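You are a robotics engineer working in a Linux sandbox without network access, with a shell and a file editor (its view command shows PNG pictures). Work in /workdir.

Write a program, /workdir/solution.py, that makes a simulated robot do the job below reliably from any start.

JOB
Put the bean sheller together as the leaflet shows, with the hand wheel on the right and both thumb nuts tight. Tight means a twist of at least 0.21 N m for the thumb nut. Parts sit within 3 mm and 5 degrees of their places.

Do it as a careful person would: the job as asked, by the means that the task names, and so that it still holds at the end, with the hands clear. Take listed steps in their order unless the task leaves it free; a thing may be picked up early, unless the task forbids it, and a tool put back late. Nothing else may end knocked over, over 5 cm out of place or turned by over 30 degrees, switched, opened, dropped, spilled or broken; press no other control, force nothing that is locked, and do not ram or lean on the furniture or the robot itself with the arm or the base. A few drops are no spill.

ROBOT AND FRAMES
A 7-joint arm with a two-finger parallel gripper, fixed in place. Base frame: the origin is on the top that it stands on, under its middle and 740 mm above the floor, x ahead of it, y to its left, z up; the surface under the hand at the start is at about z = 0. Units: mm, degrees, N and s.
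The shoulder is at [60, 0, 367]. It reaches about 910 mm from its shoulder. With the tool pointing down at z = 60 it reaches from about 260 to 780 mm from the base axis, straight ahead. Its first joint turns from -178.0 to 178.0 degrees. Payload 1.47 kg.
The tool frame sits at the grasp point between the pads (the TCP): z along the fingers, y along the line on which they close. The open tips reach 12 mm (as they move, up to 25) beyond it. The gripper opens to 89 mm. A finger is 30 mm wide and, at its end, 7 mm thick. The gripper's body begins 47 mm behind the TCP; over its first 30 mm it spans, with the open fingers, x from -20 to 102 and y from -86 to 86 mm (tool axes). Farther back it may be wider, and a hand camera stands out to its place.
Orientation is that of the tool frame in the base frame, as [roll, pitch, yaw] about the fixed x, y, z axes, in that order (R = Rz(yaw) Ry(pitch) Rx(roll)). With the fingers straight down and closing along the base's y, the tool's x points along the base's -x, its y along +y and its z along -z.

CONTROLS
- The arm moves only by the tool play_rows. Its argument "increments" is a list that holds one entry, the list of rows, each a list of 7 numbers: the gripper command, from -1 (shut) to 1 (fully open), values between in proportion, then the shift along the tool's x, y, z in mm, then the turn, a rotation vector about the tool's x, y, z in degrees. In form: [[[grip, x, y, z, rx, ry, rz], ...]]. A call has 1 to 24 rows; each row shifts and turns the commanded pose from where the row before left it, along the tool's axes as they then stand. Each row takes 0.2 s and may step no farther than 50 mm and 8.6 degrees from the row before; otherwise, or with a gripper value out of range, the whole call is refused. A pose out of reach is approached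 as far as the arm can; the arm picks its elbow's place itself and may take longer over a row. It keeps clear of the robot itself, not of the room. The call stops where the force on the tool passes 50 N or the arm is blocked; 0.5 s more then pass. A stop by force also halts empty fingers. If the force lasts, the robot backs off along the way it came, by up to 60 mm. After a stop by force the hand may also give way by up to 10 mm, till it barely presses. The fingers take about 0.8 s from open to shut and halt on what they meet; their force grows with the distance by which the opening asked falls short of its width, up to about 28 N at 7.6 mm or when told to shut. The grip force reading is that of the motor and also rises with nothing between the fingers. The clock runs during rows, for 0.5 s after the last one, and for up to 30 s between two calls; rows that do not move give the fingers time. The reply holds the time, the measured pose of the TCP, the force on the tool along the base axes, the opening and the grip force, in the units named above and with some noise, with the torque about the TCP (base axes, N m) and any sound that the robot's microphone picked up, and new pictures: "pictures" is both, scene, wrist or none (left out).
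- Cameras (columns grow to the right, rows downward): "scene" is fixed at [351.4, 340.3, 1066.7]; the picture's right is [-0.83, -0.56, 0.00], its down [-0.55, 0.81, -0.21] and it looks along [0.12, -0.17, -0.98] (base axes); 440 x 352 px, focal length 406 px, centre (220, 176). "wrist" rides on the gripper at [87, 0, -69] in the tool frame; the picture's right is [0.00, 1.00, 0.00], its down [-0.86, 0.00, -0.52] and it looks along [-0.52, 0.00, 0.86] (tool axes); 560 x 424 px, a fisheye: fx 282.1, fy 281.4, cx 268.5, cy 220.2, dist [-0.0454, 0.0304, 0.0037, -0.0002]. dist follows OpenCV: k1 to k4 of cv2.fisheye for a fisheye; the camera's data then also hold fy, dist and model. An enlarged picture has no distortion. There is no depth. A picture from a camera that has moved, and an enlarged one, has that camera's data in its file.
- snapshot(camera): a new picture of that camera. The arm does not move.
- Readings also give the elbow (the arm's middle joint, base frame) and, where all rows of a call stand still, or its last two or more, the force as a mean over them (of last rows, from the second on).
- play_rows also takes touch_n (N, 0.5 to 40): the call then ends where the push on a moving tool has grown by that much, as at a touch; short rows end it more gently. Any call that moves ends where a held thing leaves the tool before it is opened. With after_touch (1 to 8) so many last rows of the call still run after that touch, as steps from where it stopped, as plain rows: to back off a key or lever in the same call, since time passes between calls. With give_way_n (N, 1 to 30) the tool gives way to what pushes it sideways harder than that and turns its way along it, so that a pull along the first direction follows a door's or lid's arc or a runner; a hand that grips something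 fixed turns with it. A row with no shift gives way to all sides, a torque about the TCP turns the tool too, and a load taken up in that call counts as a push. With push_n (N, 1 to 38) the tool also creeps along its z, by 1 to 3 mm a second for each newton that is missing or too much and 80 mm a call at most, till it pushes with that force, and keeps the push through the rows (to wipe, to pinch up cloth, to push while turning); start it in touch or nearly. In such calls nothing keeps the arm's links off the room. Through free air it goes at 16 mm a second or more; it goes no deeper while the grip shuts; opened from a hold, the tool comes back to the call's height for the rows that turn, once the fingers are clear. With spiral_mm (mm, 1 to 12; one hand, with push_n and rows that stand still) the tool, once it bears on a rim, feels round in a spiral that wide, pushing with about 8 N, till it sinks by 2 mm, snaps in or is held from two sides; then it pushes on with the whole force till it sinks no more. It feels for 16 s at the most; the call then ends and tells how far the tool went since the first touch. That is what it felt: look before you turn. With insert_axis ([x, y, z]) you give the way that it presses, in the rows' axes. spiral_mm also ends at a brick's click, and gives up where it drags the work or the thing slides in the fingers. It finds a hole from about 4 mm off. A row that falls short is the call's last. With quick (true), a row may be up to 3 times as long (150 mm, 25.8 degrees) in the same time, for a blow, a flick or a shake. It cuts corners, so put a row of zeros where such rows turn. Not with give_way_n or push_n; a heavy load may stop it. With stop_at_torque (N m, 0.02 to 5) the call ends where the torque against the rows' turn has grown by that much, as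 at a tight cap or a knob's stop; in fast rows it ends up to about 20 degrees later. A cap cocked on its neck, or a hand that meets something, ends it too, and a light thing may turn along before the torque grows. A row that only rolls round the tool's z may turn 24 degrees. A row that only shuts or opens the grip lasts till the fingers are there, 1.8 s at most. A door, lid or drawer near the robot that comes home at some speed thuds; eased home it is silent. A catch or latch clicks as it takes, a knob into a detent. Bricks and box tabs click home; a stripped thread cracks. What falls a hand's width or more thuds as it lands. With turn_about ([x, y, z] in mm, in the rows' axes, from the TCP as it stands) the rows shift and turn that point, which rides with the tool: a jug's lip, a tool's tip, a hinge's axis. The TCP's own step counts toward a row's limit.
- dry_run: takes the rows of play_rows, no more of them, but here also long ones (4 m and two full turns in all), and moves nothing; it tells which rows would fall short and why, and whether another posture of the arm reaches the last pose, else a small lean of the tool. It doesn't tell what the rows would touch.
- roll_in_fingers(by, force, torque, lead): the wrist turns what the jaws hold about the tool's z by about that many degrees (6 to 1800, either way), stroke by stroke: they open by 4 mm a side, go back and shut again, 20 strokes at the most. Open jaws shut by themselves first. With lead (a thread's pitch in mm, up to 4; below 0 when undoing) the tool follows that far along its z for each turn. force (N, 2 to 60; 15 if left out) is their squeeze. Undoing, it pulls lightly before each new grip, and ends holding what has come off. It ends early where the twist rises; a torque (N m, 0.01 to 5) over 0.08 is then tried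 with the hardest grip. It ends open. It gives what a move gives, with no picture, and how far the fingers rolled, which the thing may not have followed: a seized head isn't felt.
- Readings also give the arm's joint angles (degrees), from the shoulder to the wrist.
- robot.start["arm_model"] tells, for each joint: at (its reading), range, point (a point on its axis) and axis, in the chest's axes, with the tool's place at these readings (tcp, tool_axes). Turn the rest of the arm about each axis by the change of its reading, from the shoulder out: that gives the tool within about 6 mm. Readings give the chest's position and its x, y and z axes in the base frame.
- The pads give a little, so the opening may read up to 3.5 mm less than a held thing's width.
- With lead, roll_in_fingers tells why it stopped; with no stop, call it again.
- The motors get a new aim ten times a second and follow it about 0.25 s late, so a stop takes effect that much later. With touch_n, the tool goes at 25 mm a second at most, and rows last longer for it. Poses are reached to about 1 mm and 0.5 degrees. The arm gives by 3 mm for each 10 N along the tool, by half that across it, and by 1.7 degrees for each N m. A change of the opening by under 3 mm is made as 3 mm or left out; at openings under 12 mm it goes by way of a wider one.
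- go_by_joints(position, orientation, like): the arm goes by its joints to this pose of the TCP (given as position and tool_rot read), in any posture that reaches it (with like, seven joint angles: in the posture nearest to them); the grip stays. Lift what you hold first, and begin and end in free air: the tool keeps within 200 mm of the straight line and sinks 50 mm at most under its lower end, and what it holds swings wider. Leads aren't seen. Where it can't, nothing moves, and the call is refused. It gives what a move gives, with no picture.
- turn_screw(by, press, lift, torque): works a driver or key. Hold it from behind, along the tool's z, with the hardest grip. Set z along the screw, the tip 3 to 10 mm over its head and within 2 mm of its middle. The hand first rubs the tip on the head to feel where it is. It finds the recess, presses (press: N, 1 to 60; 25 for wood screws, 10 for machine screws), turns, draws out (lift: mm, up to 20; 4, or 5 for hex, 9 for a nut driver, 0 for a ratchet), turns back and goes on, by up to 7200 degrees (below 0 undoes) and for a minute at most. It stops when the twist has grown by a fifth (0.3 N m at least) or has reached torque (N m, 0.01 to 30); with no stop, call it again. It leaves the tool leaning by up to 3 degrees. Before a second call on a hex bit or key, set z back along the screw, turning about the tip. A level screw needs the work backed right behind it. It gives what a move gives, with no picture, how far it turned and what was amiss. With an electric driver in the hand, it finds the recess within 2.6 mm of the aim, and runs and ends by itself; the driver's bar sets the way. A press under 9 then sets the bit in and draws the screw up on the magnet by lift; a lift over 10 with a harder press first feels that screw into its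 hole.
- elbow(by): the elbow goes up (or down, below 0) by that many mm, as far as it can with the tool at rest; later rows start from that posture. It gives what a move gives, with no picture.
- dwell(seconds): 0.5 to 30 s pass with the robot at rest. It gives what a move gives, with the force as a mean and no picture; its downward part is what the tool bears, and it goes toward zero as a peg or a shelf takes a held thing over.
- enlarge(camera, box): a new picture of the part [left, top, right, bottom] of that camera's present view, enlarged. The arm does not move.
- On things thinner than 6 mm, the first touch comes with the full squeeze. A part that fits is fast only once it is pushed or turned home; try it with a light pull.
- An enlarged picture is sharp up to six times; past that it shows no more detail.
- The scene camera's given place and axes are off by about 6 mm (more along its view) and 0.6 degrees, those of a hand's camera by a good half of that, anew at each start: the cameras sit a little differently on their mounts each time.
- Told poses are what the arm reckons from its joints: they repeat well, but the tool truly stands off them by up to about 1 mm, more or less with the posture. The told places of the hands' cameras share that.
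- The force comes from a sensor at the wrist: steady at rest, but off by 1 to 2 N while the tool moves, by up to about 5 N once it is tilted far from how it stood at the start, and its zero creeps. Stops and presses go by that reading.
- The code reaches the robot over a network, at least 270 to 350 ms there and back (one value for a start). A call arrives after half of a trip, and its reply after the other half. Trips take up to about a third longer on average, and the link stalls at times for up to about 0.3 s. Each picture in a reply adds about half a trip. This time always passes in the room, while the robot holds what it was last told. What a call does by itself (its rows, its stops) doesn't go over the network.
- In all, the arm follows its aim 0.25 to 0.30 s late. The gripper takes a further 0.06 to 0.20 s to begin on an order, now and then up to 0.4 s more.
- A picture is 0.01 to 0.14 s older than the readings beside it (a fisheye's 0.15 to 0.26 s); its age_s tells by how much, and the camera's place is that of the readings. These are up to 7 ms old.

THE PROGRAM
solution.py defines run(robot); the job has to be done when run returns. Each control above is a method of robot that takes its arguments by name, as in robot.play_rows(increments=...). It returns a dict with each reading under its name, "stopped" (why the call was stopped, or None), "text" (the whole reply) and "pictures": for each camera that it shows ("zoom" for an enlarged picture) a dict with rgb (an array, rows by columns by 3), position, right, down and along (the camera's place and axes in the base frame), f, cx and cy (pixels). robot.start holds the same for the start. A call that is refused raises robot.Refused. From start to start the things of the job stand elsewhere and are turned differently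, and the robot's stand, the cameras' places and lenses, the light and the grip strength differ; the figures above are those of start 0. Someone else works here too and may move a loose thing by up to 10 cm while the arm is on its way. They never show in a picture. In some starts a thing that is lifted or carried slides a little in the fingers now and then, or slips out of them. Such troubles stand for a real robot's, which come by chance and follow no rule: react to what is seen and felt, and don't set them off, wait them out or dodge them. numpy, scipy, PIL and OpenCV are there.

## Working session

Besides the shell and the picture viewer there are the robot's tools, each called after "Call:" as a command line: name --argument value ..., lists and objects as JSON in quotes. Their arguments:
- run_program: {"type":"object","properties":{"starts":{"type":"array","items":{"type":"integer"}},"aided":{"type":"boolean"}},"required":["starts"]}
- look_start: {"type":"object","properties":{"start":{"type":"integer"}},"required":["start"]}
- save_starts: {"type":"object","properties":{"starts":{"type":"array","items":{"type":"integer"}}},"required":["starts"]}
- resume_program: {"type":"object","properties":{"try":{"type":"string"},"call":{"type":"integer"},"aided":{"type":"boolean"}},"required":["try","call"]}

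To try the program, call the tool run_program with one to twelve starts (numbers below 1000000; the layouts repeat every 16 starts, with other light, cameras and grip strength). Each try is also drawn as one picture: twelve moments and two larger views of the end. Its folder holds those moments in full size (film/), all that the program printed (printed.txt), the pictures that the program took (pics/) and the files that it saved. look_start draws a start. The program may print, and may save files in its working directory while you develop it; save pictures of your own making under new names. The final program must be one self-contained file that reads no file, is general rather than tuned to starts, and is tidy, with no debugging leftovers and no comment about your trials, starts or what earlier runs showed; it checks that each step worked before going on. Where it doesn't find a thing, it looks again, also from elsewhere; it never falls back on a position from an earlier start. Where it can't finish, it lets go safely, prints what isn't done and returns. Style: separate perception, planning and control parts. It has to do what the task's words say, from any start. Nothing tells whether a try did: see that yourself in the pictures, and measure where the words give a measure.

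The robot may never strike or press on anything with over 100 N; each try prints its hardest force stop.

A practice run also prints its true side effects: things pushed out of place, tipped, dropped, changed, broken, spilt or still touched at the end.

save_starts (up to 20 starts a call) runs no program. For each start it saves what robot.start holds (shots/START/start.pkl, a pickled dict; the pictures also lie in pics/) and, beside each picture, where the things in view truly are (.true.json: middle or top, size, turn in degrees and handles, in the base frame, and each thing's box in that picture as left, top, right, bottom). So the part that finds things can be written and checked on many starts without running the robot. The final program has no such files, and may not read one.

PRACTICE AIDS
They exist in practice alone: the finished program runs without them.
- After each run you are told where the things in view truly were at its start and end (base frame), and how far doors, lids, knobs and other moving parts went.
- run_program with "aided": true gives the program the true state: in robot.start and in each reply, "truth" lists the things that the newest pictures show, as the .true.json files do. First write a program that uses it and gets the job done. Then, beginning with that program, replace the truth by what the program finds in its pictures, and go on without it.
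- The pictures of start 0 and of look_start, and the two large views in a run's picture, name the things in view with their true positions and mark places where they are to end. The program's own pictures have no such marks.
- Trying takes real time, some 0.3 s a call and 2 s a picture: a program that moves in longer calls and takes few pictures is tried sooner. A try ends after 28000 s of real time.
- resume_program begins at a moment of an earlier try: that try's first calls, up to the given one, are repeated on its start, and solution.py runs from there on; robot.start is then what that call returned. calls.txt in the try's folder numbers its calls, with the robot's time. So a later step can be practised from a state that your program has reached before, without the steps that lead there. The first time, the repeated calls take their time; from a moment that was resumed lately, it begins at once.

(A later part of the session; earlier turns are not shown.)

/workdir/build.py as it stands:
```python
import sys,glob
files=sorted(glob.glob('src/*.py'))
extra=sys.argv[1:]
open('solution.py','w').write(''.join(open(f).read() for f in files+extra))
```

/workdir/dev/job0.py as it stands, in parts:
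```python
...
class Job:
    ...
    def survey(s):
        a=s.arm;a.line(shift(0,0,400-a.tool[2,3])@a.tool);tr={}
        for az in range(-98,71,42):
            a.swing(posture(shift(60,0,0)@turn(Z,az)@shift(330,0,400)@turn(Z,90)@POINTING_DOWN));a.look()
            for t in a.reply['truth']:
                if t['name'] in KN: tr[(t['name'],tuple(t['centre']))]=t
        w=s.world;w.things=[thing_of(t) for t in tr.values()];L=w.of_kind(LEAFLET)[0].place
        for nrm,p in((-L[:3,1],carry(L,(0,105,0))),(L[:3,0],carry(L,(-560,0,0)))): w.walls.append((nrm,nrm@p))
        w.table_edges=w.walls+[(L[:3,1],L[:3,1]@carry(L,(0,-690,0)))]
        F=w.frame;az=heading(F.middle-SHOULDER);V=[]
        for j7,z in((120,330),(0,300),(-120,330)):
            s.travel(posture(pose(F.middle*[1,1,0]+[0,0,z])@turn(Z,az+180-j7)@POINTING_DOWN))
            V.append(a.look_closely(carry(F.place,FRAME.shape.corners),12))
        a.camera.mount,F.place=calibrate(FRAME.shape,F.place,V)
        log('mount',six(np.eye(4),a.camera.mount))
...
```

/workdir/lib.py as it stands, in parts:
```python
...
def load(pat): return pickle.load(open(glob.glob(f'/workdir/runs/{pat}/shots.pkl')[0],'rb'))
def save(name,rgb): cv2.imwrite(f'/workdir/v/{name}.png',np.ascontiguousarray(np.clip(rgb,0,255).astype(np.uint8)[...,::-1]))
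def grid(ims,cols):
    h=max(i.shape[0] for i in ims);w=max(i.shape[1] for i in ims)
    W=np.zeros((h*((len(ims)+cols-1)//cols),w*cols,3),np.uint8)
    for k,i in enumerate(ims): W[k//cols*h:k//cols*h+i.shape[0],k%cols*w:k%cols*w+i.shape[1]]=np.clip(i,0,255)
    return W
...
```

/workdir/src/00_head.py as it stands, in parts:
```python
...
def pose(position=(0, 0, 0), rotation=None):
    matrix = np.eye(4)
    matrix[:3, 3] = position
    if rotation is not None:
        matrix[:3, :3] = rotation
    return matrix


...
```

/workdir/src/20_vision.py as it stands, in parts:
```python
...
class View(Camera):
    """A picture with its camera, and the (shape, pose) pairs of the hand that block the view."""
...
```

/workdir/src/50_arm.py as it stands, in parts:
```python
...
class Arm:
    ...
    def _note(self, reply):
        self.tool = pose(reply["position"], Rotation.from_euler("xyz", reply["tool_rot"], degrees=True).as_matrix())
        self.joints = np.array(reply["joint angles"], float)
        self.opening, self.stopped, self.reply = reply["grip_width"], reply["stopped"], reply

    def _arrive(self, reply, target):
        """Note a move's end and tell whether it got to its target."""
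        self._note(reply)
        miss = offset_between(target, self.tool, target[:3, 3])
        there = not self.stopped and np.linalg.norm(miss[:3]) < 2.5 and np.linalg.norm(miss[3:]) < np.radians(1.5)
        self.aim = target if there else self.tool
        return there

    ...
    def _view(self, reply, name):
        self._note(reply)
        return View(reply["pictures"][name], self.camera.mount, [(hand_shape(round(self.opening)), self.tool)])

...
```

Call:
run_program --starts '[111]' --aided true

```text
start 111: the program ran to its end; ended at 8 s after 3 calls; force stops 0; side effects: none; picture: runs/015_start111/film.png
truly, at the start (base frame, mm): sheller frame middle [350.0, 175.0, 63.0], turned 99.0 degrees; roller bearing middle [380.0, 437.0, 14.0], turned 85.0 degrees; roller bearing middle [421.0, 370.0, 14.0], turned 26.0 degrees; roller bearing middle [346.0, 340.0, 14.0], turned -174.0 degrees; roller bearing middle [214.0, 292.0, 14.0], turned 7.0 degrees; drive roller middle [240.0, -85.0, 36.0], turned -74.0 degrees; pressure roller middle [307.0, -58.0, 36.0], turned -74.0 degrees; feed chute middle [242.0, 374.0, 37.0], turned -154.0 degrees; finger guard middle [494.0, 531.0, 18.0], turned -153.0 degrees; thumb nut middle [383.0, -49.0, 9.0], turned 175.0 degrees; thumb nut middle [464.0, -22.0, 9.0], turned -175.0 degrees; sheller leaflet middle [582.0, 227.0, 133.0], turned -90.0 degrees
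truly, at the end (base frame, mm): sheller frame middle [350.0, 175.0, 63.0], turned 99.0 degrees; roller bearing middle [380.0, 437.0, 14.0], turned 85.0 degrees; roller bearing middle [421.0, 370.0, 14.0], turned 26.0 degrees; roller bearing middle [346.0, 340.0, 14.0], turned -174.0 degrees; drive roller middle [240.0, -85.0, 36.0], turned -74.0 degrees; pressure roller middle [307.0, -58.0, 36.0], turned -74.0 degrees; finger guard middle [494.0, 531.0, 18.0], turned -153.0 degrees; thumb nut middle [383.0, -49.0, 9.0], turned 175.0 degrees; thumb nut middle [464.0, -22.0, 9.0], turned -175.0 degrees; jar sifter middle [220.0, -385.0, 8.0], turned -90.0 degrees
crash
```

```bash
cd /workdir && cat runs/015*/log.txt
```

```text
Traceback (most recent call last):
  File "solution.py", line 1254, in run
    try: Job(Tap(robot)).run()
         ~~~~~~~~~~~~~~~~~~~^^
  File "solution.py", line 1248, in run
    s.survey()
    ~~~~~~~~^^
  File "solution.py", line 1195, in survey
    a.swing(posture(shift(60,0,0)@turn(Z,az)@shift(330,0,400)@turn(Z,90)@POINTING_DOWN));a.look()
                                                                                         ~~~~~~^^
  File "solution.py", line 1145, in look
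    return self._view(self.robot.snapshot(camera="wrist"), "wrist")
                      ~~~~~~~~~~~~~~~~~~~^^^^^^^^^^^^^^^^
  File "solution.py", line 1181, in f
    for p in r.get('pictures',{}).values(): SHOTS.append(dict(p,call=s.n,truth=r.get('truth'),position_=r['position'],tool_rot=r['tool_rot'],opening=r['grip_width']))
                                                                                                        ~^^^^^^^^^^^^
KeyError: 'position'
```

```bash
cd /workdir && python3 - <<'E'
s=open('src/50_arm.py').read()
s=s.replace("""        self._note(reply)
        return View(""","""        return View(""")
open('src/50_arm.py','w').write(s)
s=open('dev/job0.py').read()
s=s.replace("""            for p in r.get('pictures',{}).values(): SHOTS.append(dict(p,call=s.n,truth=r.get('truth'),position_=r['position'],tool_rot=r['tool_rot'],opening=r['grip_width']))
            if r['stopped']""","""            if 'position' in r: s.last=r
            l=s.last;s.truth=r.get('truth')
            for p in r.get('pictures',{}).values(): SHOTS.append(dict(p,call=s.n,truth=r.get('truth'),tool=pose(l['position'],Rotation.from_euler('xyz',l['tool_rot'],degrees=True).as_matrix()),opening=l['grip_width']))
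            if r.get('stopped')""").replace("s.n=0","s.n=0;s.last=r.start").replace("a.reply['truth']","s.robot.truth")
open('dev/job0.py','w').write(s)
E
python3 build.py dev/job0.py && python3 -c "import solution"
```

```text
(no output)
```

Call:
run_program --starts '[111]' --aided true

```text
start 111: the program ran to its end; ended at 504 s after 248 calls; force stops 1, the hardest at 62 N; side effects: none; picture: runs/016_start111/film.png
truly, at the start (base frame, mm): sheller frame middle [350.0, 175.0, 63.0], turned 99.0 degrees; roller bearing middle [380.0, 437.0, 14.0], turned 85.0 degrees; roller bearing middle [421.0, 370.0, 14.0], turned 26.0 degrees; roller bearing middle [346.0, 340.0, 14.0], turned -174.0 degrees; roller bearing middle [214.0, 292.0, 14.0], turned 7.0 degrees; drive roller middle [240.0, -85.0, 36.0], turned -74.0 degrees; pressure roller middle [307.0, -58.0, 36.0], turned -74.0 degrees; feed chute middle [242.0, 374.0, 37.0], turned -154.0 degrees; finger guard middle [494.0, 531.0, 18.0], turned -153.0 degrees; thumb nut middle [383.0, -49.0, 9.0], turned 175.0 degrees; thumb nut middle [464.0, -22.0, 9.0], turned -175.0 degrees; sheller leaflet middle [582.0, 227.0, 133.0], turned -90.0 degrees
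truly, at the end (base frame, mm): sheller frame middle [345.0, 176.0, 63.0], turned 98.0 degrees; roller bearing middle [327.0, 235.0, 108.0], turned 99.0 degrees; roller bearing middle [382.0, 14.0, 10.0], turned -157.0 degrees; roller bearing middle [327.0, 235.0, 80.0], turned 98.0 degrees; roller bearing middle [343.0, 116.0, 87.0], turned -82.0 degrees; drive roller middle [334.0, 183.0, 88.0], turned 98.0 degrees; pressure roller middle [340.0, 177.0, 116.0], turned 102.0 degrees; feed chute middle [375.0, 180.0, 51.0], turned -82.0 degrees; finger guard middle [456.0, 201.0, 18.0], turned 79.0 degrees; thumb nut middle [236.0, 51.0, 9.0], turned 24.0 degrees; thumb nut middle [161.0, 330.0, 14.0], turned -175.0 degrees; sheller leaflet middle [584.0, 227.0, 133.0], turned -90.0 degrees; roller rest middle [273.0, -68.0, 20.0], turned -74.0 degrees
```

```bash
cd /workdir && cat runs/016*/log.txt | cut -c1-420
```

```text
mount [ 0.39 -0.11  0.3   0.08 -0.1  -0.08]
left lower bearing call 17 [214. 292.  14.] 1.1 0 [ 62. -11.   0. 156.   0.  34. -35.] [ 21. -15.  -0. 160.   0.  35.  12.]
 measure bearing 8 [-0.02  0.74 -0.69  0.27  0.    0.16] 0.76
 grip True 19.2 [-0.01 -0.24  0.13 -0.17 -0.03 -0.16] [0.0, -0.2, -0.1]
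 lifted 19.2 [-0.2, -0.2, -0.8]
 load 9 [0.58 0.3  0.85 0.2  0.34 0.06] 0.84
 measure frame 10 [ 0.02 -0.03 -0.02 -0.05 -0.09 -0.08] 0.73
 entry [ 0.06  0.04 62.51 -0.29 -0.11  0.1 ] fall 0.0
 load 11 [-0.46 -0.06  0.65 -0.02 -0.16  0.01] 0.85
 measure frame 12 [ 0.04  0.08  0.06  0.01  0.07 -0.  ] 0.72
 now [ 0.02  0.42 61.72 -0.14 -0.17  0.1 ]
 aligned [ 0.14  0.58 62.02 -0.04 -0.17  0.1 ]
   # 34 play_rows {'touch_n': 5} stopped in row 4: the force on the tool changed by as much as was asked; the commanded pose now lies on the row's line, as far along as the tool got [0.0, -0.5, 1.1] 
 down False [ 0.4  -0.09 51.32  0.06 -0.17  0.1 ] [0.0, -0.5, 1.1]
   # 35 play_rows {'push_n': 8, 'spiral_mm': 3, 'insert_axis': [0.0034906514152237317, -1.2235221516498918e-16, 0.9999939076577903]} stopped in row 3: it sank and bears again, or is held from two sides; the commanded pose is now the measured one [0.4, 0.0, -0.2] 
 spiral [-0.23  0.3  50.72  0.07 -0.87  0.4 ] clock: 63.2
position: [350.3, 113.0, 136.2]
tool_rot: [-179.3, 0.2, 9.7]
force: [0.4, 0.0, -0.2]
mean force: [-1.96, -1.1, 7.07]
moment: [0.09, -0.04, -0.03]
grip_width: 18.7
grip_force: 27.8
joint angles: [21.6, -5.4, -0.6, 161.2, 1.5, 24.3, 10.0]
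elbow: [83.1, 9.2, 664.0]
joints allow a turn about the tool's z of: [170.0, -190.0]
the tool went since the first touch: [-0.1, -1.0, -0.6]
chest position: [-0.1, 0.1, 367.0]
chest axes: [[1.0, 0.0, 0.0], [0.0, 1.0, 0.0], [0.0, 0.0, 1.0]]
stopped in row 3: it sank and bears again, or is held from two sides; the commanded pose is now the measured one
 measure frame 13 [ 0.18  0.2  -0.19  0.04 -0.13  0.1 ] 0.68
 check 14 [ 2.75  0.54  0.42 -0.18 -4.26 -3.74] 0.18
right lower bearing call 39 [346. 340.  14.] 1.1 0 [ 50.   9.   0. 133.   0.  38. -46.] [ 42.  -6.  -1. 151.   0.  35.  31.]
 measure bearing 15 [-0.2   0.2  -1.14 -0.26  0.03  0.25] 0.69
 grip True 18.7 [ 0.38 -0.23 -0.12  0.02  0.13 -0.15] [0.0, -0.3, 0.0]
 lifted 18.7 [-0.3, -0.2, -1.0]
 load 16 [-0.12  0.26  0.53  0.04  0.13  0.01] 0.85
 measure frame 17 [-0.68  0.08  0.14 -0.03  0.02 -0.06] 0.73
 entry [ 0.41  0.25 61.19  0.11 -0.02 -0.18] fall 0.0
 load 18 [ 0.12  0.5  -0.6  -0.15 -0.03 -0.08] 0.84
 measure frame 19 [-0.04 -0.23  0.02  0.01 -0.01  0.  ] 0.7
 now [-0.04  0.36 61.75  0.13  0.14 -0.1 ]
 aligned [-0.02  0.38 62.15  0.03  0.14 -0.1 ]
   # 56 play_rows {'touch_n': 5} stopped in row 4: the force on the tool changed by as much as was asked; the commanded pose now lies on the row's line, as far along as the tool got [0.0, 0.1, 0.3] 
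 down False [-0.32  0.61 52.26  0.13  0.14 -0.1 ] [0.0, 0.1, 0.3]
   # 57 play_rows {'push_n': 8, 'spiral_mm': 3, 'insert_axis': [0.0034906514152237317, 0.0017453177327606494, 0.999992384580357]} stopped in row 3: it sank and bears again, or is held from two sides; the commanded pose is now the measured one [-0.3, 0.1, 0.3] 
 spiral [-0.44  0.45 52.16 -0.97 -1.66  0.01] clock: 101.0
position: [330.3, 230.6, 136.2]
tool_rot: [-178.1, -0.9, 9.2]
force: [-0.3, 0.1, 0.3]
mean force: [-1.29, -0.49, 6.93]
moment: [0.03, -0.03, -0.02]
grip_width: 18.7
grip_force: 28.0
joint angles: [42.3, 1.1, -2.0, 154.1, 3.2, 23.1, 28.1]
elbow: [103.8, 37.9, 658.9]
joints allow a turn about the tool's z of: [140.0, -200.0]
the tool went since the first touch: [-0.6, -1.5, -0.6]
chest position: [-0.1, 0.1, 367.0]
chest axes: [[1.0, 0.0, 0.0], [0.0, 1.0, 0.0], [0.0, 0.0, 1.0]]
stopped in row 3: it sank and bears again, or is held from two sides; the commanded pose is now the measured one
 measure frame 20 [ 0.26  0.22  0.11  0.03  0.04 -0.01] 0.67
 check 21 [-2.7  -0.19  0.68 -1.33  3.77  4.06] 0.23
drive roller call 61 [240. -85.  36.] 1.5 20 [  -6.  -15.   -6.  156.  -13.   57. -109.] [ 35. -11.  -0. 155.   0.  36. 115.]
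 measure drive roller 22 [ 0.81  0.04 -1.43 -0.01 -0.01 -0.57] 0.73
 grip True 26.9 [0.06 0.07 0.16 0.09 0.12 0.07] [-0.2, 0.2, 0.2]
 lifted 26.9 [-0.2, 0.0, -2.2]
 load 23 [ 0.43 -0.   -0.5  -0.08  0.24  0.05] 0.6
 measure frame 24 [ 0.21  0.08  0.65 -0.09  0.12  0.18] 0.74
 entry [-0.1  -1.08 36.83  0.07 -0.18 -0.19] fall -0.0
 load 25 [-0.19  0.23 -0.51 -0.1  -3.39  0.04] 0.59
 measure frame 26 [-0.58  0.19 -0.29  0.01  0.04 -0.01] 0.78
 now [ 0.63 -1.04 37.64  0.16 -3.61 -0.21]
 aligned [ 1.64 -1.05 33.41 -0.24 -0.01  0.01]
   # 78 play_rows {'touch_n': 5} stopped in row 2: the force on the tool changed by as much as was asked; the commanded pose now lies on the row's line, as far along as the tool got [-0.7, -0.3, -2.4] 
 down False [ 1.59 -0.65 28.75 -0.24  0.39  0.01] [-0.7, -0.3, -2.4]
 spiral [ 0.7   0.96 26.81 -0.44 -0.02  2.22] clock: 152.7
position: [335.4, 191.7, 104.9]
tool_rot: [-179.3, -3.2, -78.3]
force: [-6.3, 7.2, 6.9]
mean force: [-0.74, -0.23, 5.51]
moment: [0.29, 0.08, -1.11]
grip_width: 26.9
grip_force: 28.2
joint angles: [36.3, 5.7, -1.1, 155.9, -9.4, 19.2, 122.4]
elbow: [125.9, 47.1, 652.9]
joints allow a turn about the tool's z of: [60.0, -330.0]
the tool went since the first touch: [-2.3, -1.3, -1.1]
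chest position: [-0.1, 0.1, 367.0]
chest axes: [[1.0, 0.0, 0.0001], [0.0, 1.0, 0.0], [-0.0001, 0.0, 1.0]]
 measure frame 27 [-0.21  0.75 -0.28  0.06 -0.07  1.23] 0.7
 check 28 [ 0.36 -0.66  0.59  0.07 -0.04 -1.01] 0.22
left upper bearing call 83 [421. 370.  14.] 0.5 0 [ 46.  20.   0. 117.  -0.  43. -70.] [ 21. -15.  -0. 160.   0.  35.  10.]
 measure bearing 29 [ 0.38  0.04 -1.    0.28 -0.03 -0.43] 0.75
 grip True 18.7 [-0.09 -0.01 -0.76  0.15 -0.01  0.03] [-0.4, -0.1, 0.2]
 lifted 18.7 [-0.1, 0.2, -0.8]
 load 30 [-0.54  0.44 -0.29 -0.14  0.15 -0.04] 0.84
 measure frame 31 [ 0.56 -0.3  -0.3  -0.06 -0.14 -0.1 ] 0.58
 entry [-0.3   0.36 34.19 -0.07  0.19 -0.  ] fall 0.0
 load 32 [ 0.53 -0.16 -0.01  0.12 -0.02 -0.03] 0.83
 measure frame 33 [-0.17 -0.24 -0.25 -0.    0.13  0.03] 0.64
 now [-0.12  0.1  34.31 -0.04 -0.06 -0.  ]
 aligned [-0.14  0.07 34.41  0.06 -0.06 -0.  ]
   # 100 play_rows {'touch_n': 5} stopped in row 2: the force on the tool changed by as much as was asked; the commanded pose now lies on the row's line, as far along as the tool got [-0.6, -0.4, -0.1] 
 down False [-0.1  -0.24 32.91  0.06 -0.06 -0.  ] [-0.6, -0.4, -0.1]
 spiral [-2.4  -0.48 31.61 -0.35 -0.26 -1.2 ] clock: 201.9
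position: [351.9, 110.7, 142.9]
tool_rot: [-179.7, -0.3, 9.3]
force: [2.1, 0.1, 7.3]
mean force: [-0.3, -0.93, 7.13]
moment: [0.06, -0.02, -0.01]
grip_width: 18.7
grip_force: 27.6
joint angles: [21.0, -6.9, -0.3, 161.3, 0.4, 25.4, 11.0]
elbow: [76.3, 6.0, 664.0]
joints allow a turn about the tool's z of: [170.0, -190.0]
the tool went since the first touch: [-0.3, -2.8, -1.5]
chest position: [-0.1, 0.1, 367.0]
chest axes: [[1.0, 0.0, 0.0001], [0.0, 1.0, 0.0], [-0.0001, 0.0, 1.0]]
 measure frame 34 [ 0.43  0.43 -0.06 -0.03 -0.16 -0.04] 0.58
 check 35 [-0.19 -1.45  1.11 -3.4   0.92  0.08] 0.57
right upper bearing call 105 [380. 437.  14.] 3.7 0 [ 54.  24.  -0. 110.   0.  46.  59.] [ 41.  -7.  -1. 152.  -0.  35.  30.]
 measure bearing 36 [ 0.09 -0.25 -0.9  -0.24  0.01  0.08] 0.82
 grip True 19.2 [-0.16  0.1  -0.16  0.02  0.14 -0.08] [0.0, -0.4, 0.3]
 lifted 19.2 [-0.2, -0.3, -0.7]
 load 37 [-0.25  0.2   0.6   0.2   0.45  0.29] 0.82
 measure frame 38 [-0.45  0.06  1.05  0.16 -0.04 -0.06] 0.65
 entry [ 0.22  0.33 33.97  0.21 -0.08  0.02] fall 2.0
 load 39 [-0.43  0.04 -0.38  0.08 -0.03  0.06] 0.85
 measure frame 40 [-0.22  0.27 -0.71 -0.11  0.05  0.03] 0.62
 now [ 0.35  0.31 35.12  0.35 -0.21 -0.07]
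 aligned [ 0.04  0.08 34.02 -0.05  0.19  0.03]
   # 123 play_rows {'touch_n': 5} stopped in row 3: the force on the tool changed by as much as was asked; the commanded pose now lies on the row's line, as far along as the tool got [-0.4, 0.7, 0.0] 
 down False [ 0.08 -0.02 28.82 -0.05  0.09 -0.07] [-0.4, 0.7, 0.0]
   # 124 play_rows {'push_n': 8, 'spiral_mm': 3, 'insert_axis': [0.005235963831419579, -0.0034906035662377183, 0.9999801999887296]} stopped in row 3: it sank and bears again, or is held from two sides; the commanded pose is now the measured one [-0.1, -0.6, 0.5] 
 spiral [ 1.64  0.49 24.3   0.54  2.79 -0.54] clock: 251.3
position: [328.7, 235.2, 141.5]
tool_rot: [177.1, 0.9, 10.3]
force: [-0.1, -0.6, 0.5]
mean force: [-0.89, -1.02, 6.85]
moment: [0.0, 0.01, 0.0]
grip_width: 18.7
grip_force: 27.7
joint angles: [41.9, 2.1, -0.1, 150.1, -4.0, 30.2, 35.0]
elbow: [107.1, 42.1, 658.0]
joints allow a turn about the tool's z of: [140.0, -210.0]
the tool went since the first touch: [-1.6, 3.4, -4.4]
chest position: [-0.1, 0.1, 367.0]
chest axes: [[1.0, 0.0, 0.0], [0.0, 1.0, 0.0], [0.0, 0.0, 1.0]]
stopped in row 3: it sank and bears again, or is held from two sides; the commanded pose is now the measured one
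 measure frame 41 [-0.18 -0.15 -0.27 -0.01  0.14  0.04] 0.62
 check 42 [-1.43 -0.59 -1.92 -3.16  3.89  1.19] 0.39
pressure roller call 128 [307. -58.  36.] 0.5 0 [ -13.  -26.    0.  171.    0.   35. -119.] [ 32. -10.   0. 157.  -0.  32. 111.]
 measure pressure roller 43 [ 0.88  1.06 -1.57  0.01  0.1  -0.64] 0.82
 grip True 26.4 [-0.57  0.19  0.2  -0.13  0.07  0.14] [0.7, -0.6, 0.0]
 lifted 26.4 [0.1, -0.3, -1.0]
 load 44 [ 0.59 -0.24 -0.66 -0.04  0.41  0.18] 0.67
 measure frame 45 [ 0.05 -0.1   1.07  0.03  0.04  0.12] 0.72
 entry [ 0.3  -0.79 29.47 -0.21  0.5  -0.26] fall 0.0
 load 46 [ 0.1   0.2  -0.43 -0.17  1.48  0.17] 0.69
 measure frame 47 [-0.09  0.18 -0.39  0.02  0.01  0.  ] 0.72
 now [ 0.27 -0.73 30.29 -0.05  1.97 -0.44]
 aligned [ 0.23 -1.12 29.77  0.05  0.47  0.16]
   # 146 play_rows {'touch_n': 5} stopped in row 2: the force on the tool changed by as much as was asked; the commanded pose now lies on the row's line, as far along as the tool got [0.5, -0.2, -1.2] 
 down False [-0.14 -0.49 28.67  0.45 -0.03  0.17] [0.5, -0.2, -1.2]
 spiral [-2.22 -2.25 27.27  0.06 -0.23  1.66] clock: 303.4
position: [342.1, 170.0, 134.2]
tool_rot: [-179.8, 2.1, -77.3]
force: [0.3, 4.5, 6.0]
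mean force: [0.05, -0.01, 6.16]
moment: [-0.22, -0.1, -0.34]
grip_width: 26.4
grip_force: 28.1
joint angles: [25.4, -2.3, 5.4, 158.4, 5.4, 23.1, 103.1]
elbow: [95.2, 22.0, 662.0]
joints allow a turn about the tool's z of: [70.0, -270.0]
the tool went since the first touch: [2.2, -1.9, -1.6]
chest position: [-0.1, 0.1, 367.0]
chest axes: [[1.0, 0.0, 0.0001], [0.0, 1.0, 0.0], [-0.0001, 0.0, 1.0]]
 measure frame 48 [ 0.1  -0.18 -0.11  0.01  0.04  0.  ] 0.65
 check 49 [-3.29 -1.41  3.27 -2.11  5.85  0.1 ] 0.33
chute call 151 [242.  374.   36.5] 0.8 0 [ 64.  -1.  -0. 137.  -0.  43. 128.] [ 29. -10.   0. 147.  -0.  42.  19.]
 measure chute 50 [-0.51 -0.17 -1.59 -0.27  0.04 -0.21] 0.68
 grip True 60.0 [ 0.3  -0.52  0.07 -0.04 -0.09 -0.09] [0.4, -0.3, 0.2]
 lifted 60.0 [-0.1, -0.1, -0.5]
 load 51 [-0.6   0.18 -0.85 -0.   -0.18  0.2 ] 0.53
 measure frame 52 [ 0.39  0.05 -0.4   0.15 -0.1  -0.1 ] 0.72
 entry [-0.57  0.13 17.48  0.05  0.13 -0.08] fall 0.0
 load 53 [-1.01  0.23 -0.    0.12 -0.42 -0.04] 0.6
 measure frame 54 [-0.32  0.93  0.5   0.16  0.11  0.09] 0.66
 now [-0.55  0.24 17.06  0.31 -0.1  -0.14]
 aligned [-0.55  0.24 17.56  0.31 -0.1  -0.14]
   # 168 play_rows {'touch_n': 5} stopped in row 4: the force on the tool changed by as much as was asked; the commanded pose now lies on the row's line, as far along as the tool got [-0.2, -0.5, 0.7] 
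 down False [ 0.56 -0.12  0.95  0.21 -0.2  -0.13] [-0.2, -0.5, 0.7]
 measure frame 55 [ 0.07 -0.37 -0.36  0.06 -0.03  0.05] 0.57
 check 56 [ 0.57 -0.86  0.32 -0.46 -0.17 -0.16] 0.78
guard call 172 [494. 531.  18.] 0.2 0 [51. 54.  0. 61. -0. 66. 24.] [ 32. -11.  -0. 156.  -0.  35. 111.]
 measure guard 57 [-0.32  0.43 -2.31 -0.17  0.27 -0.  ] 0.82
 grip True 13.9 [ 0.14 -0.41 -0.39  0.08  0.12  0.1 ] [0.3, -0.2, 0.7]
 lifted 13.9 [0.2, 0.0, -2.0]
 load 58 [-0.52 -0.33  0.02  0.06 -0.43  0.13] 0.75
 measure frame 59 [-0.21 -0.71  1.   -0.15  0.14  0.02] 0.66
 entry [-0.07 -0.85 29.48 -0.46  0.18 -0.08] fall 0.0
 load 60 [0.24 0.62 0.11 0.18 0.09 0.02] 0.75
 measure frame 61 [ 0.13  0.14  0.09 -0.09  0.08 -0.08] 0.71
 now [-0.6  -0.54 29.3  -0.55  0.18 -0.01]
 aligned [ 0.33  0.52 28.42 -0.15  0.08  0.08]
   # 192 play_rows {'touch_n': 5} stopped in row 2: the force on the tool changed by as much as was asked; the commanded pose now lies on the row's line, as far along as the tool got [0.2, -0.1, -2.3] 
 down False [ 0.39  0.1  26.82 -0.05 -0.12  0.08] [0.2, -0.1, -2.3]
   # 193 play_rows {'push_n': 8, 'spiral_mm': 3, 'insert_axis': [-0.008726535498373936, -0.0052357644619610115, 0.9999482158335473]} stopped in row 3: it sank and bears again, or is held from two sides; the commanded pose is now the measured one [0.9, 0.0, -2.2] 
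 spiral [ 0.63  0.83 22.21 -0.46  1.28  0.89] clock: 380.4
position: [339.1, 174.2, 167.4]
tool_rot: [-179.9, -1.9, -78.3]
force: [0.9, 0.0, -2.2]
mean force: [-0.65, 0.36, 5.14]
moment: [-0.01, -0.03, -0.06]
grip_width: 13.9
grip_force: 27.5
joint angles: [30.2, -8.6, 2.6, 156.6, -2.6, 32.5, 113.3]
elbow: [66.1, 6.0, 665.1]
joints allow a turn about the tool's z of: [60.0, -330.0]
the tool went since the first touch: [-2.3, 0.7, -3.9]
chest position: [-0.1, 0.1, 367.0]
chest axes: [[1.0, 0.0, 0.0], [0.0, 1.0, 0.0], [0.0, 0.0, 1.0]]
stopped in row 3: it sank and bears again, or is held from two sides; the commanded pose is now the measured one
 measure frame 62 [-0.19 -0.16  0.3  -0.09 -0.08  0.13] 0.34
 check 63 [ 0.25 -1.21  1.67 -2.8  -0.52  0.95] 0.13
left thumb nut call 197 [383. -49.   9.] 0.9 0 [ -9. -10.  -0. 157.   0.  32.  86.] [ 21. -17.   1. 164.  -0.  33. 131.]
 measure thumb nut 64 [-0.23 -0.37 -1.77  0.08  0.02 -5.97] 0.81
 grip True 27.6 [ 0.15  0.51  0.55 -0.13 -0.05  0.17] [0.2, 0.3, 0.3]
 lifted 27.6 [-0.2, 0.2, 0.1]
swing short [ 21.1 -17.2   0.6 163.8  -0.9  33.3 132. ] [ 21.4  -16.61   0.65 163.78  -0.    32.88 131.23] [ 0.77 -2.86  2.36 -0.45 -0.28 -0.39]
 load 65 [ 1.09 -0.11  4.75  0.14 -7.05 -0.03] 0.36
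 measure frame 66 [ 2.73  4.3   0.1   0.1  -0.04 -3.31] 0.62
 entry [ 1.02  0.49 16.82  0.16 -0.02  0.01] fall -0.0
 load 67 [ 5.28 -0.22 -9.39  0.21 -4.1   0.01] 0.32
 measure frame 68 [ 1.69 -0.34 -0.93 -0.07  0.06  0.3 ] 0.55
 now [-4.3   2.8  27.69 -1.99 -3.53 -0.28]
 aligned [-2.16 -2.41 26.6  -0.66  0.56 -0.51]
   # 214 play_rows {'touch_n': 5} stopped in row 2: the force on the tool passed its limit at 62 N (the readings are from after the stop); the commanded pose is now the measured one [-0.1, 0.2, 2.0] 
 down False [-1.59 -3.41 27.01 -0.66  0.56 -0.41] [-0.1, 0.2, 2.0]
   # 215 roll_in_fingers {'by': 1800, 'force': 15, 'torque': 0.3, 'lead': 1.0} the grip shut on nothing [0.3, 0.1, -0.1] clock: 426.0
position: [327.0, 121.0, 167.3]
tool_rot: [170.2, -6.5, -56.0]
force: [0.3, 0.1, -0.1]
mean force: [0.19, 0.07, -0.11]
moment: [0.0, 0.04, -0.01]
grip_width: 0.0
grip_force: 18.4
joint angles: [22.8, -9.6, 5.9, 156.0, -9.3, 43.1, 92.5]
elbow: [60.9, 6.0, 665.1]
chest position: [-0.1, 0.1, 367.0]
chest axes: [[1.0, 0.0, 0.0], [0.0, 1.0, 0.0], [0.0, 0.0, 1.0]]
heard: thud
stops so far: 1, the hardest at 62 N
fingers rolled: 0.0
strokes: 0
stopped: the grip shut on nothing
 roll [-3.77 -4.06 25.82  9.49 -5.21 54.61] 0.0 [ 22.8  -9.6   5.9 156.   -9.3  43.1  92.5]
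   # 216 roll_in_fingers {'by': 1800, 'force': 15, 'torque': 0.3, 'lead': 1.0} the jaws are shut, and hold nothing [0.1, 0.0, -0.1] clock: 428.4
position: [327.0, 121.0, 167.3]
tool_rot: [170.2, -6.5, -56.0]
force: [0.1, 0.0, -0.1]
mean force: [0.19, 0.08, -0.07]
moment: [0.01, 0.02, -0.01]
grip_width: 0.0
grip_force: 17.9
joint angles: [22.8, -9.6, 5.9, 156.0, -9.3, 43.1, 92.5]
elbow: [60.9, 6.0, 665.1]
chest position: [-0.1, 0.1, 367.0]
chest axes: [[1.0, 0.0, 0.0], [0.0, 1.0, 0.0], [0.0, 0.0, 1.0]]
stops so far: 1, the hardest at 62 N
fingers rolled: 0.0
strokes: 0
stopped: the jaws are shut, and hold nothing
 roll [-3.77 -4.06 25.82  9.49 -5.21 54.61] 0.0 [ 22.8  -9.6   5.9 156.   -9.3  43.1  92.5]
   # 217 roll_in_fingers {'by': 1800, 'force': 15, 'torque': 0.3, 'lead': 1.0} the jaws are shut, and hold nothing [0.2, 0.1, -0.1] clock: 430.7
position: [327.0, 121.0, 167.3]
tool_rot: [170.2, -6.5, -56.0]
force: [0.2, 0.1, -0.1]
mean force: [0.21, 0.09, -0.06]
moment: [-0.01, 0.03, -0.01]
grip_width: 0.0
grip_force: 18.2
joint angles: [22.8, -9.6, 5.9, 156.0, -9.3, 43.1, 92.5]
elbow: [60.9, 6.0, 665.1]
chest position: [-0.1, 0.1, 367.0]
chest axes: [[1.0, 0.0, 0.0], [0.0, 1.0, 0.0], [0.0, 0.0, 1.0]]
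stops so far: 1, the hardest at 62 N
fingers rolled: 0.0
strokes: 0
stopped: the jaws are shut, and hold nothing
 roll [-3.77 -4.06 25.82  9.49 -5.21 54.61] 0.0 [ 22.8  -9.6   5.9 156.   -9.3  43.1  92.5]
   # 218 roll_in_fingers {'by': 1800, 'force': 15, 'torque': 0.3, 'lead': 1.0} the jaws are shut, and hold nothing [0.1, 0.0, 0.0] clock: 433.1
position: [327.0, 121.0, 167.3]
tool_rot: [170.2, -6.5, -56.0]
force: [0.1, 0.0, 0.0]
mean force: [0.22, 0.07, -0.06]
moment: [0.02, 0.01, -0.01]
grip_width: 0.0
grip_force: 18.3
joint angles: [22.8, -9.6, 5.9, 156.0, -9.3, 43.1, 92.5]
elbow: [60.9, 6.0, 665.1]
chest position: [-0.1, 0.1, 367.0]
chest axes: [[1.0, 0.0, 0.0], [0.0, 1.0, 0.0], [0.0, 0.0, 1.0]]
stops so far: 1, the hardest at 62 N
fingers rolled: 0.0
strokes: 0
stopped: the jaws are shut, and hold nothing
 roll [-3.77 -4.06 25.82  9.49 -5.21 54.61] 0.0 [ 22.8  -9.6   5.9 156.   -9.3  43.1  92.5]
 measure frame 69 [ 0.97 -0.63 -0.36  0.1   0.01 -0.6 ] 0.58
 check 70 [-0.12  0.77 -0.29  1.2  -2.96  0.11] 0.11
right thumb nut call 222 [464. -22.   9.] 1.0 0 [ -3.   4.  -0. 142.   0.  34.  82.] [ 42.  -7.   1. 154.  -0.  33. 126.]
 measure thumb nut 71 [ 0.    0.05 -2.07  0.07 -0.02  7.89] 0.8
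 grip True 27.6 [-0.01 -0.19 -0.55 -0.   -0.13 -0.09] [0.2, -0.1, 0.3]
 lifted 27.6 [0.2, 0.1, -0.1]
 load 72 [-0.5  -0.05 -1.07 -0.04  0.39  0.08] 0.84
 measure frame 73 [-2.03  0.93  0.02  0.03  0.01  0.41] 0.53
 entry [ 1.19 -0.52 18.86 -0.01  0.05 -0.08] fall 0.0
 load 74 [ 0.55 -0.39 -0.28 -0.22  2.5   0.14] 0.84
 measure frame 75 [ 0.74 -0.13  0.14 -0.02  0.1   0.04] 0.54
 now [-0.29 -0.87 19.12  0.24  2.45 -0.26]
 aligned [ 0.74 -1.2  18.16 -0.26  0.14  0.22]
   # 240 play_rows {'touch_n': 5} stopped in row 2: the force on the tool changed by as much as was asked; the commanded pose now lies on the row's line, as far along as the tool got [0.0, 0.2, -0.1] 
 down False [ 0.34 -0.16 16.86 -0.16 -0.35  0.13] [0.0, 0.2, -0.1]
   # 241 roll_in_fingers {'by': 1800, 'force': 15, 'torque': 0.3, 'lead': 1.0} the grip shut on nothing [0.0, 0.3, 0.1] clock: 492.9
position: [308.8, 230.6, 158.5]
tool_rot: [-178.2, -1.7, 52.8]
force: [0.0, 0.3, 0.1]
mean force: [0.05, 0.33, 0.06]
moment: [-0.03, 0.0, -0.01]
grip_width: 0.0
grip_force: 23.0
joint angles: [45.6, -6.0, -3.6, 156.6, 3.6, 28.1, -13.9]
elbow: [76.9, 13.0, 664.1]
chest position: [-0.1, 0.1, 367.0]
chest axes: [[1.0, 0.0, 0.0], [0.0, 1.0, 0.0], [0.0, 0.0, 1.0]]
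heard: thud
stops so far: 1, the hardest at 62 N
fingers rolled: 40.0
strokes: 1
stopped: the grip shut on nothing
 roll [ -1.21  -0.14  13.26  -6.37   0.45 134.81] 0.0 [ 45.6  -6.   -3.6 156.6   3.6  28.1 -13.9]
   # 242 roll_in_fingers {'by': 1800, 'force': 15, 'torque': 0.3, 'lead': 1.0} the jaws are shut, and hold nothing [0.1, 0.2, 0.2] clock: 495.3
position: [308.8, 230.6, 158.5]
tool_rot: [-178.2, -1.7, 52.8]
force: [0.1, 0.2, 0.2]
mean force: [0.03, 0.28, 0.03]
moment: [-0.02, 0.01, -0.01]
grip_width: 0.0
grip_force: 22.6
joint angles: [45.6, -6.0, -3.6, 156.6, 3.6, 28.1, -13.9]
elbow: [76.9, 13.0, 664.1]
chest position: [-0.1, 0.1, 367.0]
chest axes: [[1.0, 0.0, 0.0], [0.0, 1.0, 0.0], [0.0, 0.0, 1.0]]
stops so far: 1, the hardest at 62 N
fingers rolled: 0.0
strokes: 0
stopped: the jaws are shut, and hold nothing
 roll [ -1.21  -0.14  13.26  -6.37   0.45 134.81] 0.0 [ 45.6  -6.   -3.6 156.6   3.6  28.1 -13.9]
   # 243 roll_in_fingers {'by': 1800, 'force': 15, 'torque': 0.3, 'lead': 1.0} the jaws are shut, and hold nothing [0.1, 0.3, 0.0] clock: 497.7
position: [308.8, 230.6, 158.5]
tool_rot: [-178.2, -1.7, 52.8]
force: [0.1, 0.3, 0.0]
mean force: [0.03, 0.3, 0.02]
moment: [-0.03, 0.01, -0.01]
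grip_width: 0.0
grip_force: 22.6
joint angles: [45.6, -6.0, -3.6, 156.6, 3.6, 28.1, -13.9]
elbow: [76.9, 13.0, 664.1]
chest position: [-0.1, 0.1, 367.0]
chest axes: [[1.0, 0.0, 0.0], [0.0, 1.0, 0.0], [0.0, 0.0, 1.0]]
stops so far: 1, the hardest at 62 N
fingers rolled: 0.0
strokes: 0
stopped: the jaws are shut, and hold nothing
 roll [ -1.21  -0.14  13.26  -6.37   0.45 134.81] 0.0 [ 45.6  -6.   -3.6 156.6   3.6  28.1 -13.9]
   # 244 roll_in_fingers {'by': 1800, 'force': 15, 'torque': 0.3, 'lead': 1.0} the jaws are shut, and hold nothing [0.0, 0.4, 0.1] clock: 500.1
position: [308.8, 230.6, 158.5]
tool_rot: [-178.2, -1.7, 52.8]
force: [0.0, 0.4, 0.1]
mean force: [0.03, 0.36, 0.03]
moment: [-0.04, 0.0, -0.01]
grip_width: 0.0
grip_force: 23.1
joint angles: [45.6, -6.0, -3.6, 156.6, 3.6, 28.1, -13.9]
elbow: [76.9, 13.0, 664.1]
chest position: [-0.1, 0.1, 367.0]
chest axes: [[1.0, 0.0, 0.0], [0.0, 1.0, 0.0], [0.0, 0.0, 1.0]]
stops so far: 1, the hardest at 62 N
fingers rolled: 0.0
strokes: 0
stopped: the jaws are shut, and hold nothing
 roll [ -1.21  -0.14  13.26  -6.37   0.45 134.81] 0.0 [ 45.6  -6.   -3.6 156.6   3.6  28.1 -13.9]
 measure frame 76 [-0.86 -0.15 -0.16 -0.08 -0.06 -0.34] 0.66
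 check 77 [ 0.14 -0.6   0.35  1.87 -1.7   0.11] 0.15
```

```bash
cd /workdir && python3 - <<'E'
exec(open('lib.py').read())
S=load('016*')
save('a',grid([255*(S[i]['rgb']/255)**.7 for i in (11,12,14,18,21,20)],3))
E
```

```text
(no output)
```

View /workdir/v/a.png

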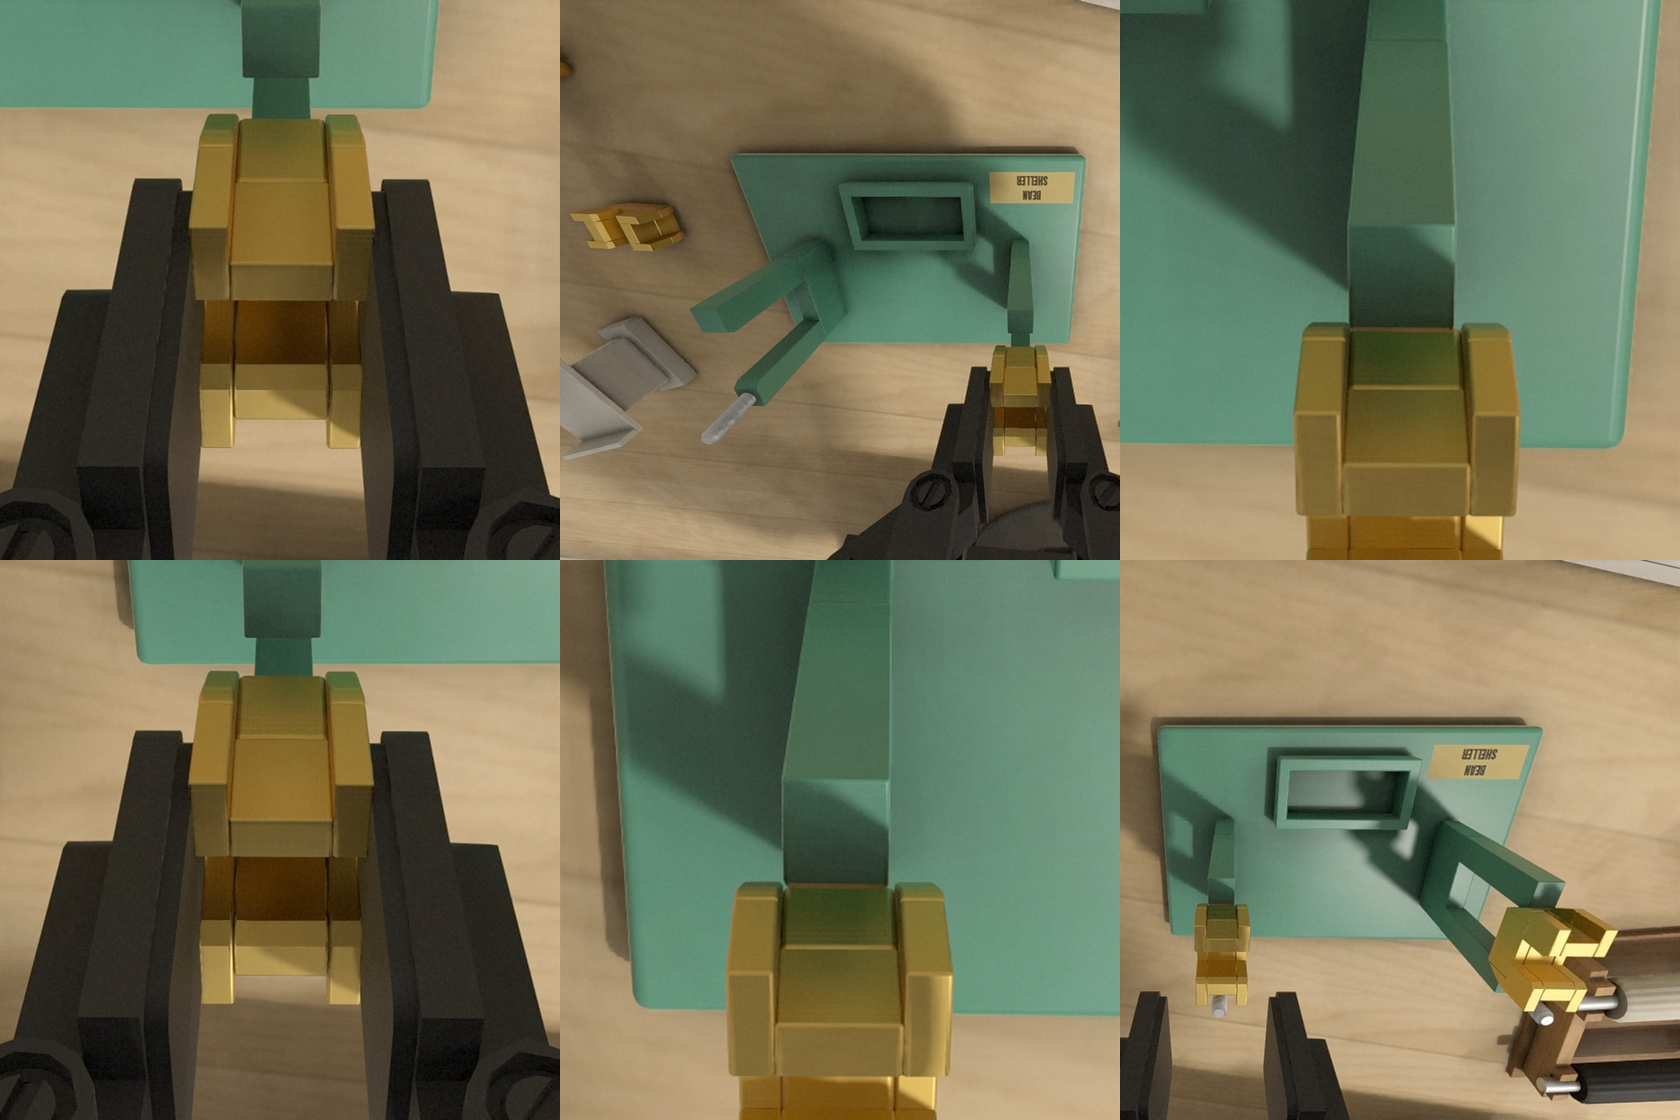

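```bash
cd /workdir && cat > solution.py <<'E'
def run(robot):
    r=robot.start;out=[]
    z0=r['position'][2]
    for i in range(40):
        r=robot.play_rows(increments=[[[-1,0,0,1.5,0,0,0]]])
        out.append((round(z0-r['position'][2],1),r['force'][2]))
        if r['force'][2]>38 or r['stopped']: break
    print(out,r['stopped'],r['force'],r['moment'])
    robot.snapshot(camera='wrist');robot.enlarge(camera='wrist',box=[190,170,350,330])
E
```

```text
(no output)
```

Call:
resume_program --try "016_start111" --call 34

```text
start 111: the program ran to its end; ended at 101 s after 42 calls; force stops 0; side effects: sh bearing3 is still touched; picture: runs/017_start111/film.png
truly, at the start (base frame, mm): sheller frame middle [350.0, 175.0, 63.0], turned 99.0 degrees; roller bearing middle [380.0, 437.0, 14.0], turned 85.0 degrees; roller bearing middle [421.0, 370.0, 14.0], turned 26.0 degrees; roller bearing middle [346.0, 340.0, 14.0], turned -174.0 degrees; roller bearing middle [214.0, 292.0, 14.0], turned 7.0 degrees; drive roller middle [240.0, -85.0, 36.0], turned -74.0 degrees; pressure roller middle [307.0, -58.0, 36.0], turned -74.0 degrees; feed chute middle [242.0, 374.0, 37.0], turned -154.0 degrees; finger guard middle [494.0, 531.0, 18.0], turned -153.0 degrees; thumb nut middle [383.0, -49.0, 9.0], turned 175.0 degrees; thumb nut middle [464.0, -22.0, 9.0], turned -175.0 degrees; sheller leaflet middle [582.0, 227.0, 133.0], turned -90.0 degrees
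truly, at the end (base frame, mm): sheller frame middle [350.0, 175.0, 63.0], turned 99.0 degrees; roller bearing middle [380.0, 437.0, 14.0], turned 85.0 degrees; roller bearing middle [421.0, 370.0, 14.0], turned 26.0 degrees; roller bearing middle [346.0, 340.0, 14.0], turned -174.0 degrees; roller bearing middle [351.0, 114.0, 60.0], turned -81.0 degrees; drive roller middle [240.0, -85.0, 36.0], turned -74.0 degrees; pressure roller middle [307.0, -58.0, 36.0], turned -74.0 degrees; feed chute middle [242.0, 374.0, 37.0], turned -154.0 degrees; finger guard middle [494.0, 531.0, 18.0], turned -153.0 degrees; thumb nut middle [383.0, -49.0, 9.0], turned 175.0 degrees; thumb nut middle [464.0, -22.0, 9.0], turned -175.0 degrees; roller rest middle [272.0, -68.0, 20.0], turned -74.0 degrees; sheller leaflet middle [582.0, 227.0, 133.0], turned -90.0 degrees
[(0.0, 3.3), (0.0, 8.6), (0.0, 12.1), (0.0, 14.5), (0.8, 18.3), (1.6, 20.9), (1.8, 22.1), (2.8, 24.2), (4.2, 24.7), (6.3, 25.3), (7.4, 24.6), (8.6, 24.7), (9.8, 25.2), (11.9, 25.4), (13.5, 25.3), (15.1, 24.8), (16.2, 25.1), (18.0, 24.8), (19.1, 25.3), (21.2, 25.4), (22.6, 24.9), (24.2, 24.9), (25.5, 24.9), (27.1, 24.9), (28.7, 24.2), (30.7, 24.0), (31.5, 24.5), (33.1, 23.9), (35.2, 23.9), (36.3, 23.9), (38.1, 24.2), (39.9, 23.7), (40.4, 23.6), (42.3, 23.9), (44.1, 23.4), (45.7, 24.0), (47.1, 23.8), (48.0, 23.5), (50.0, 23.7), (51.1, 23.3)] None [-7.2, -1.6, 23.3] [-0.03, 0.1, 0.02]
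```

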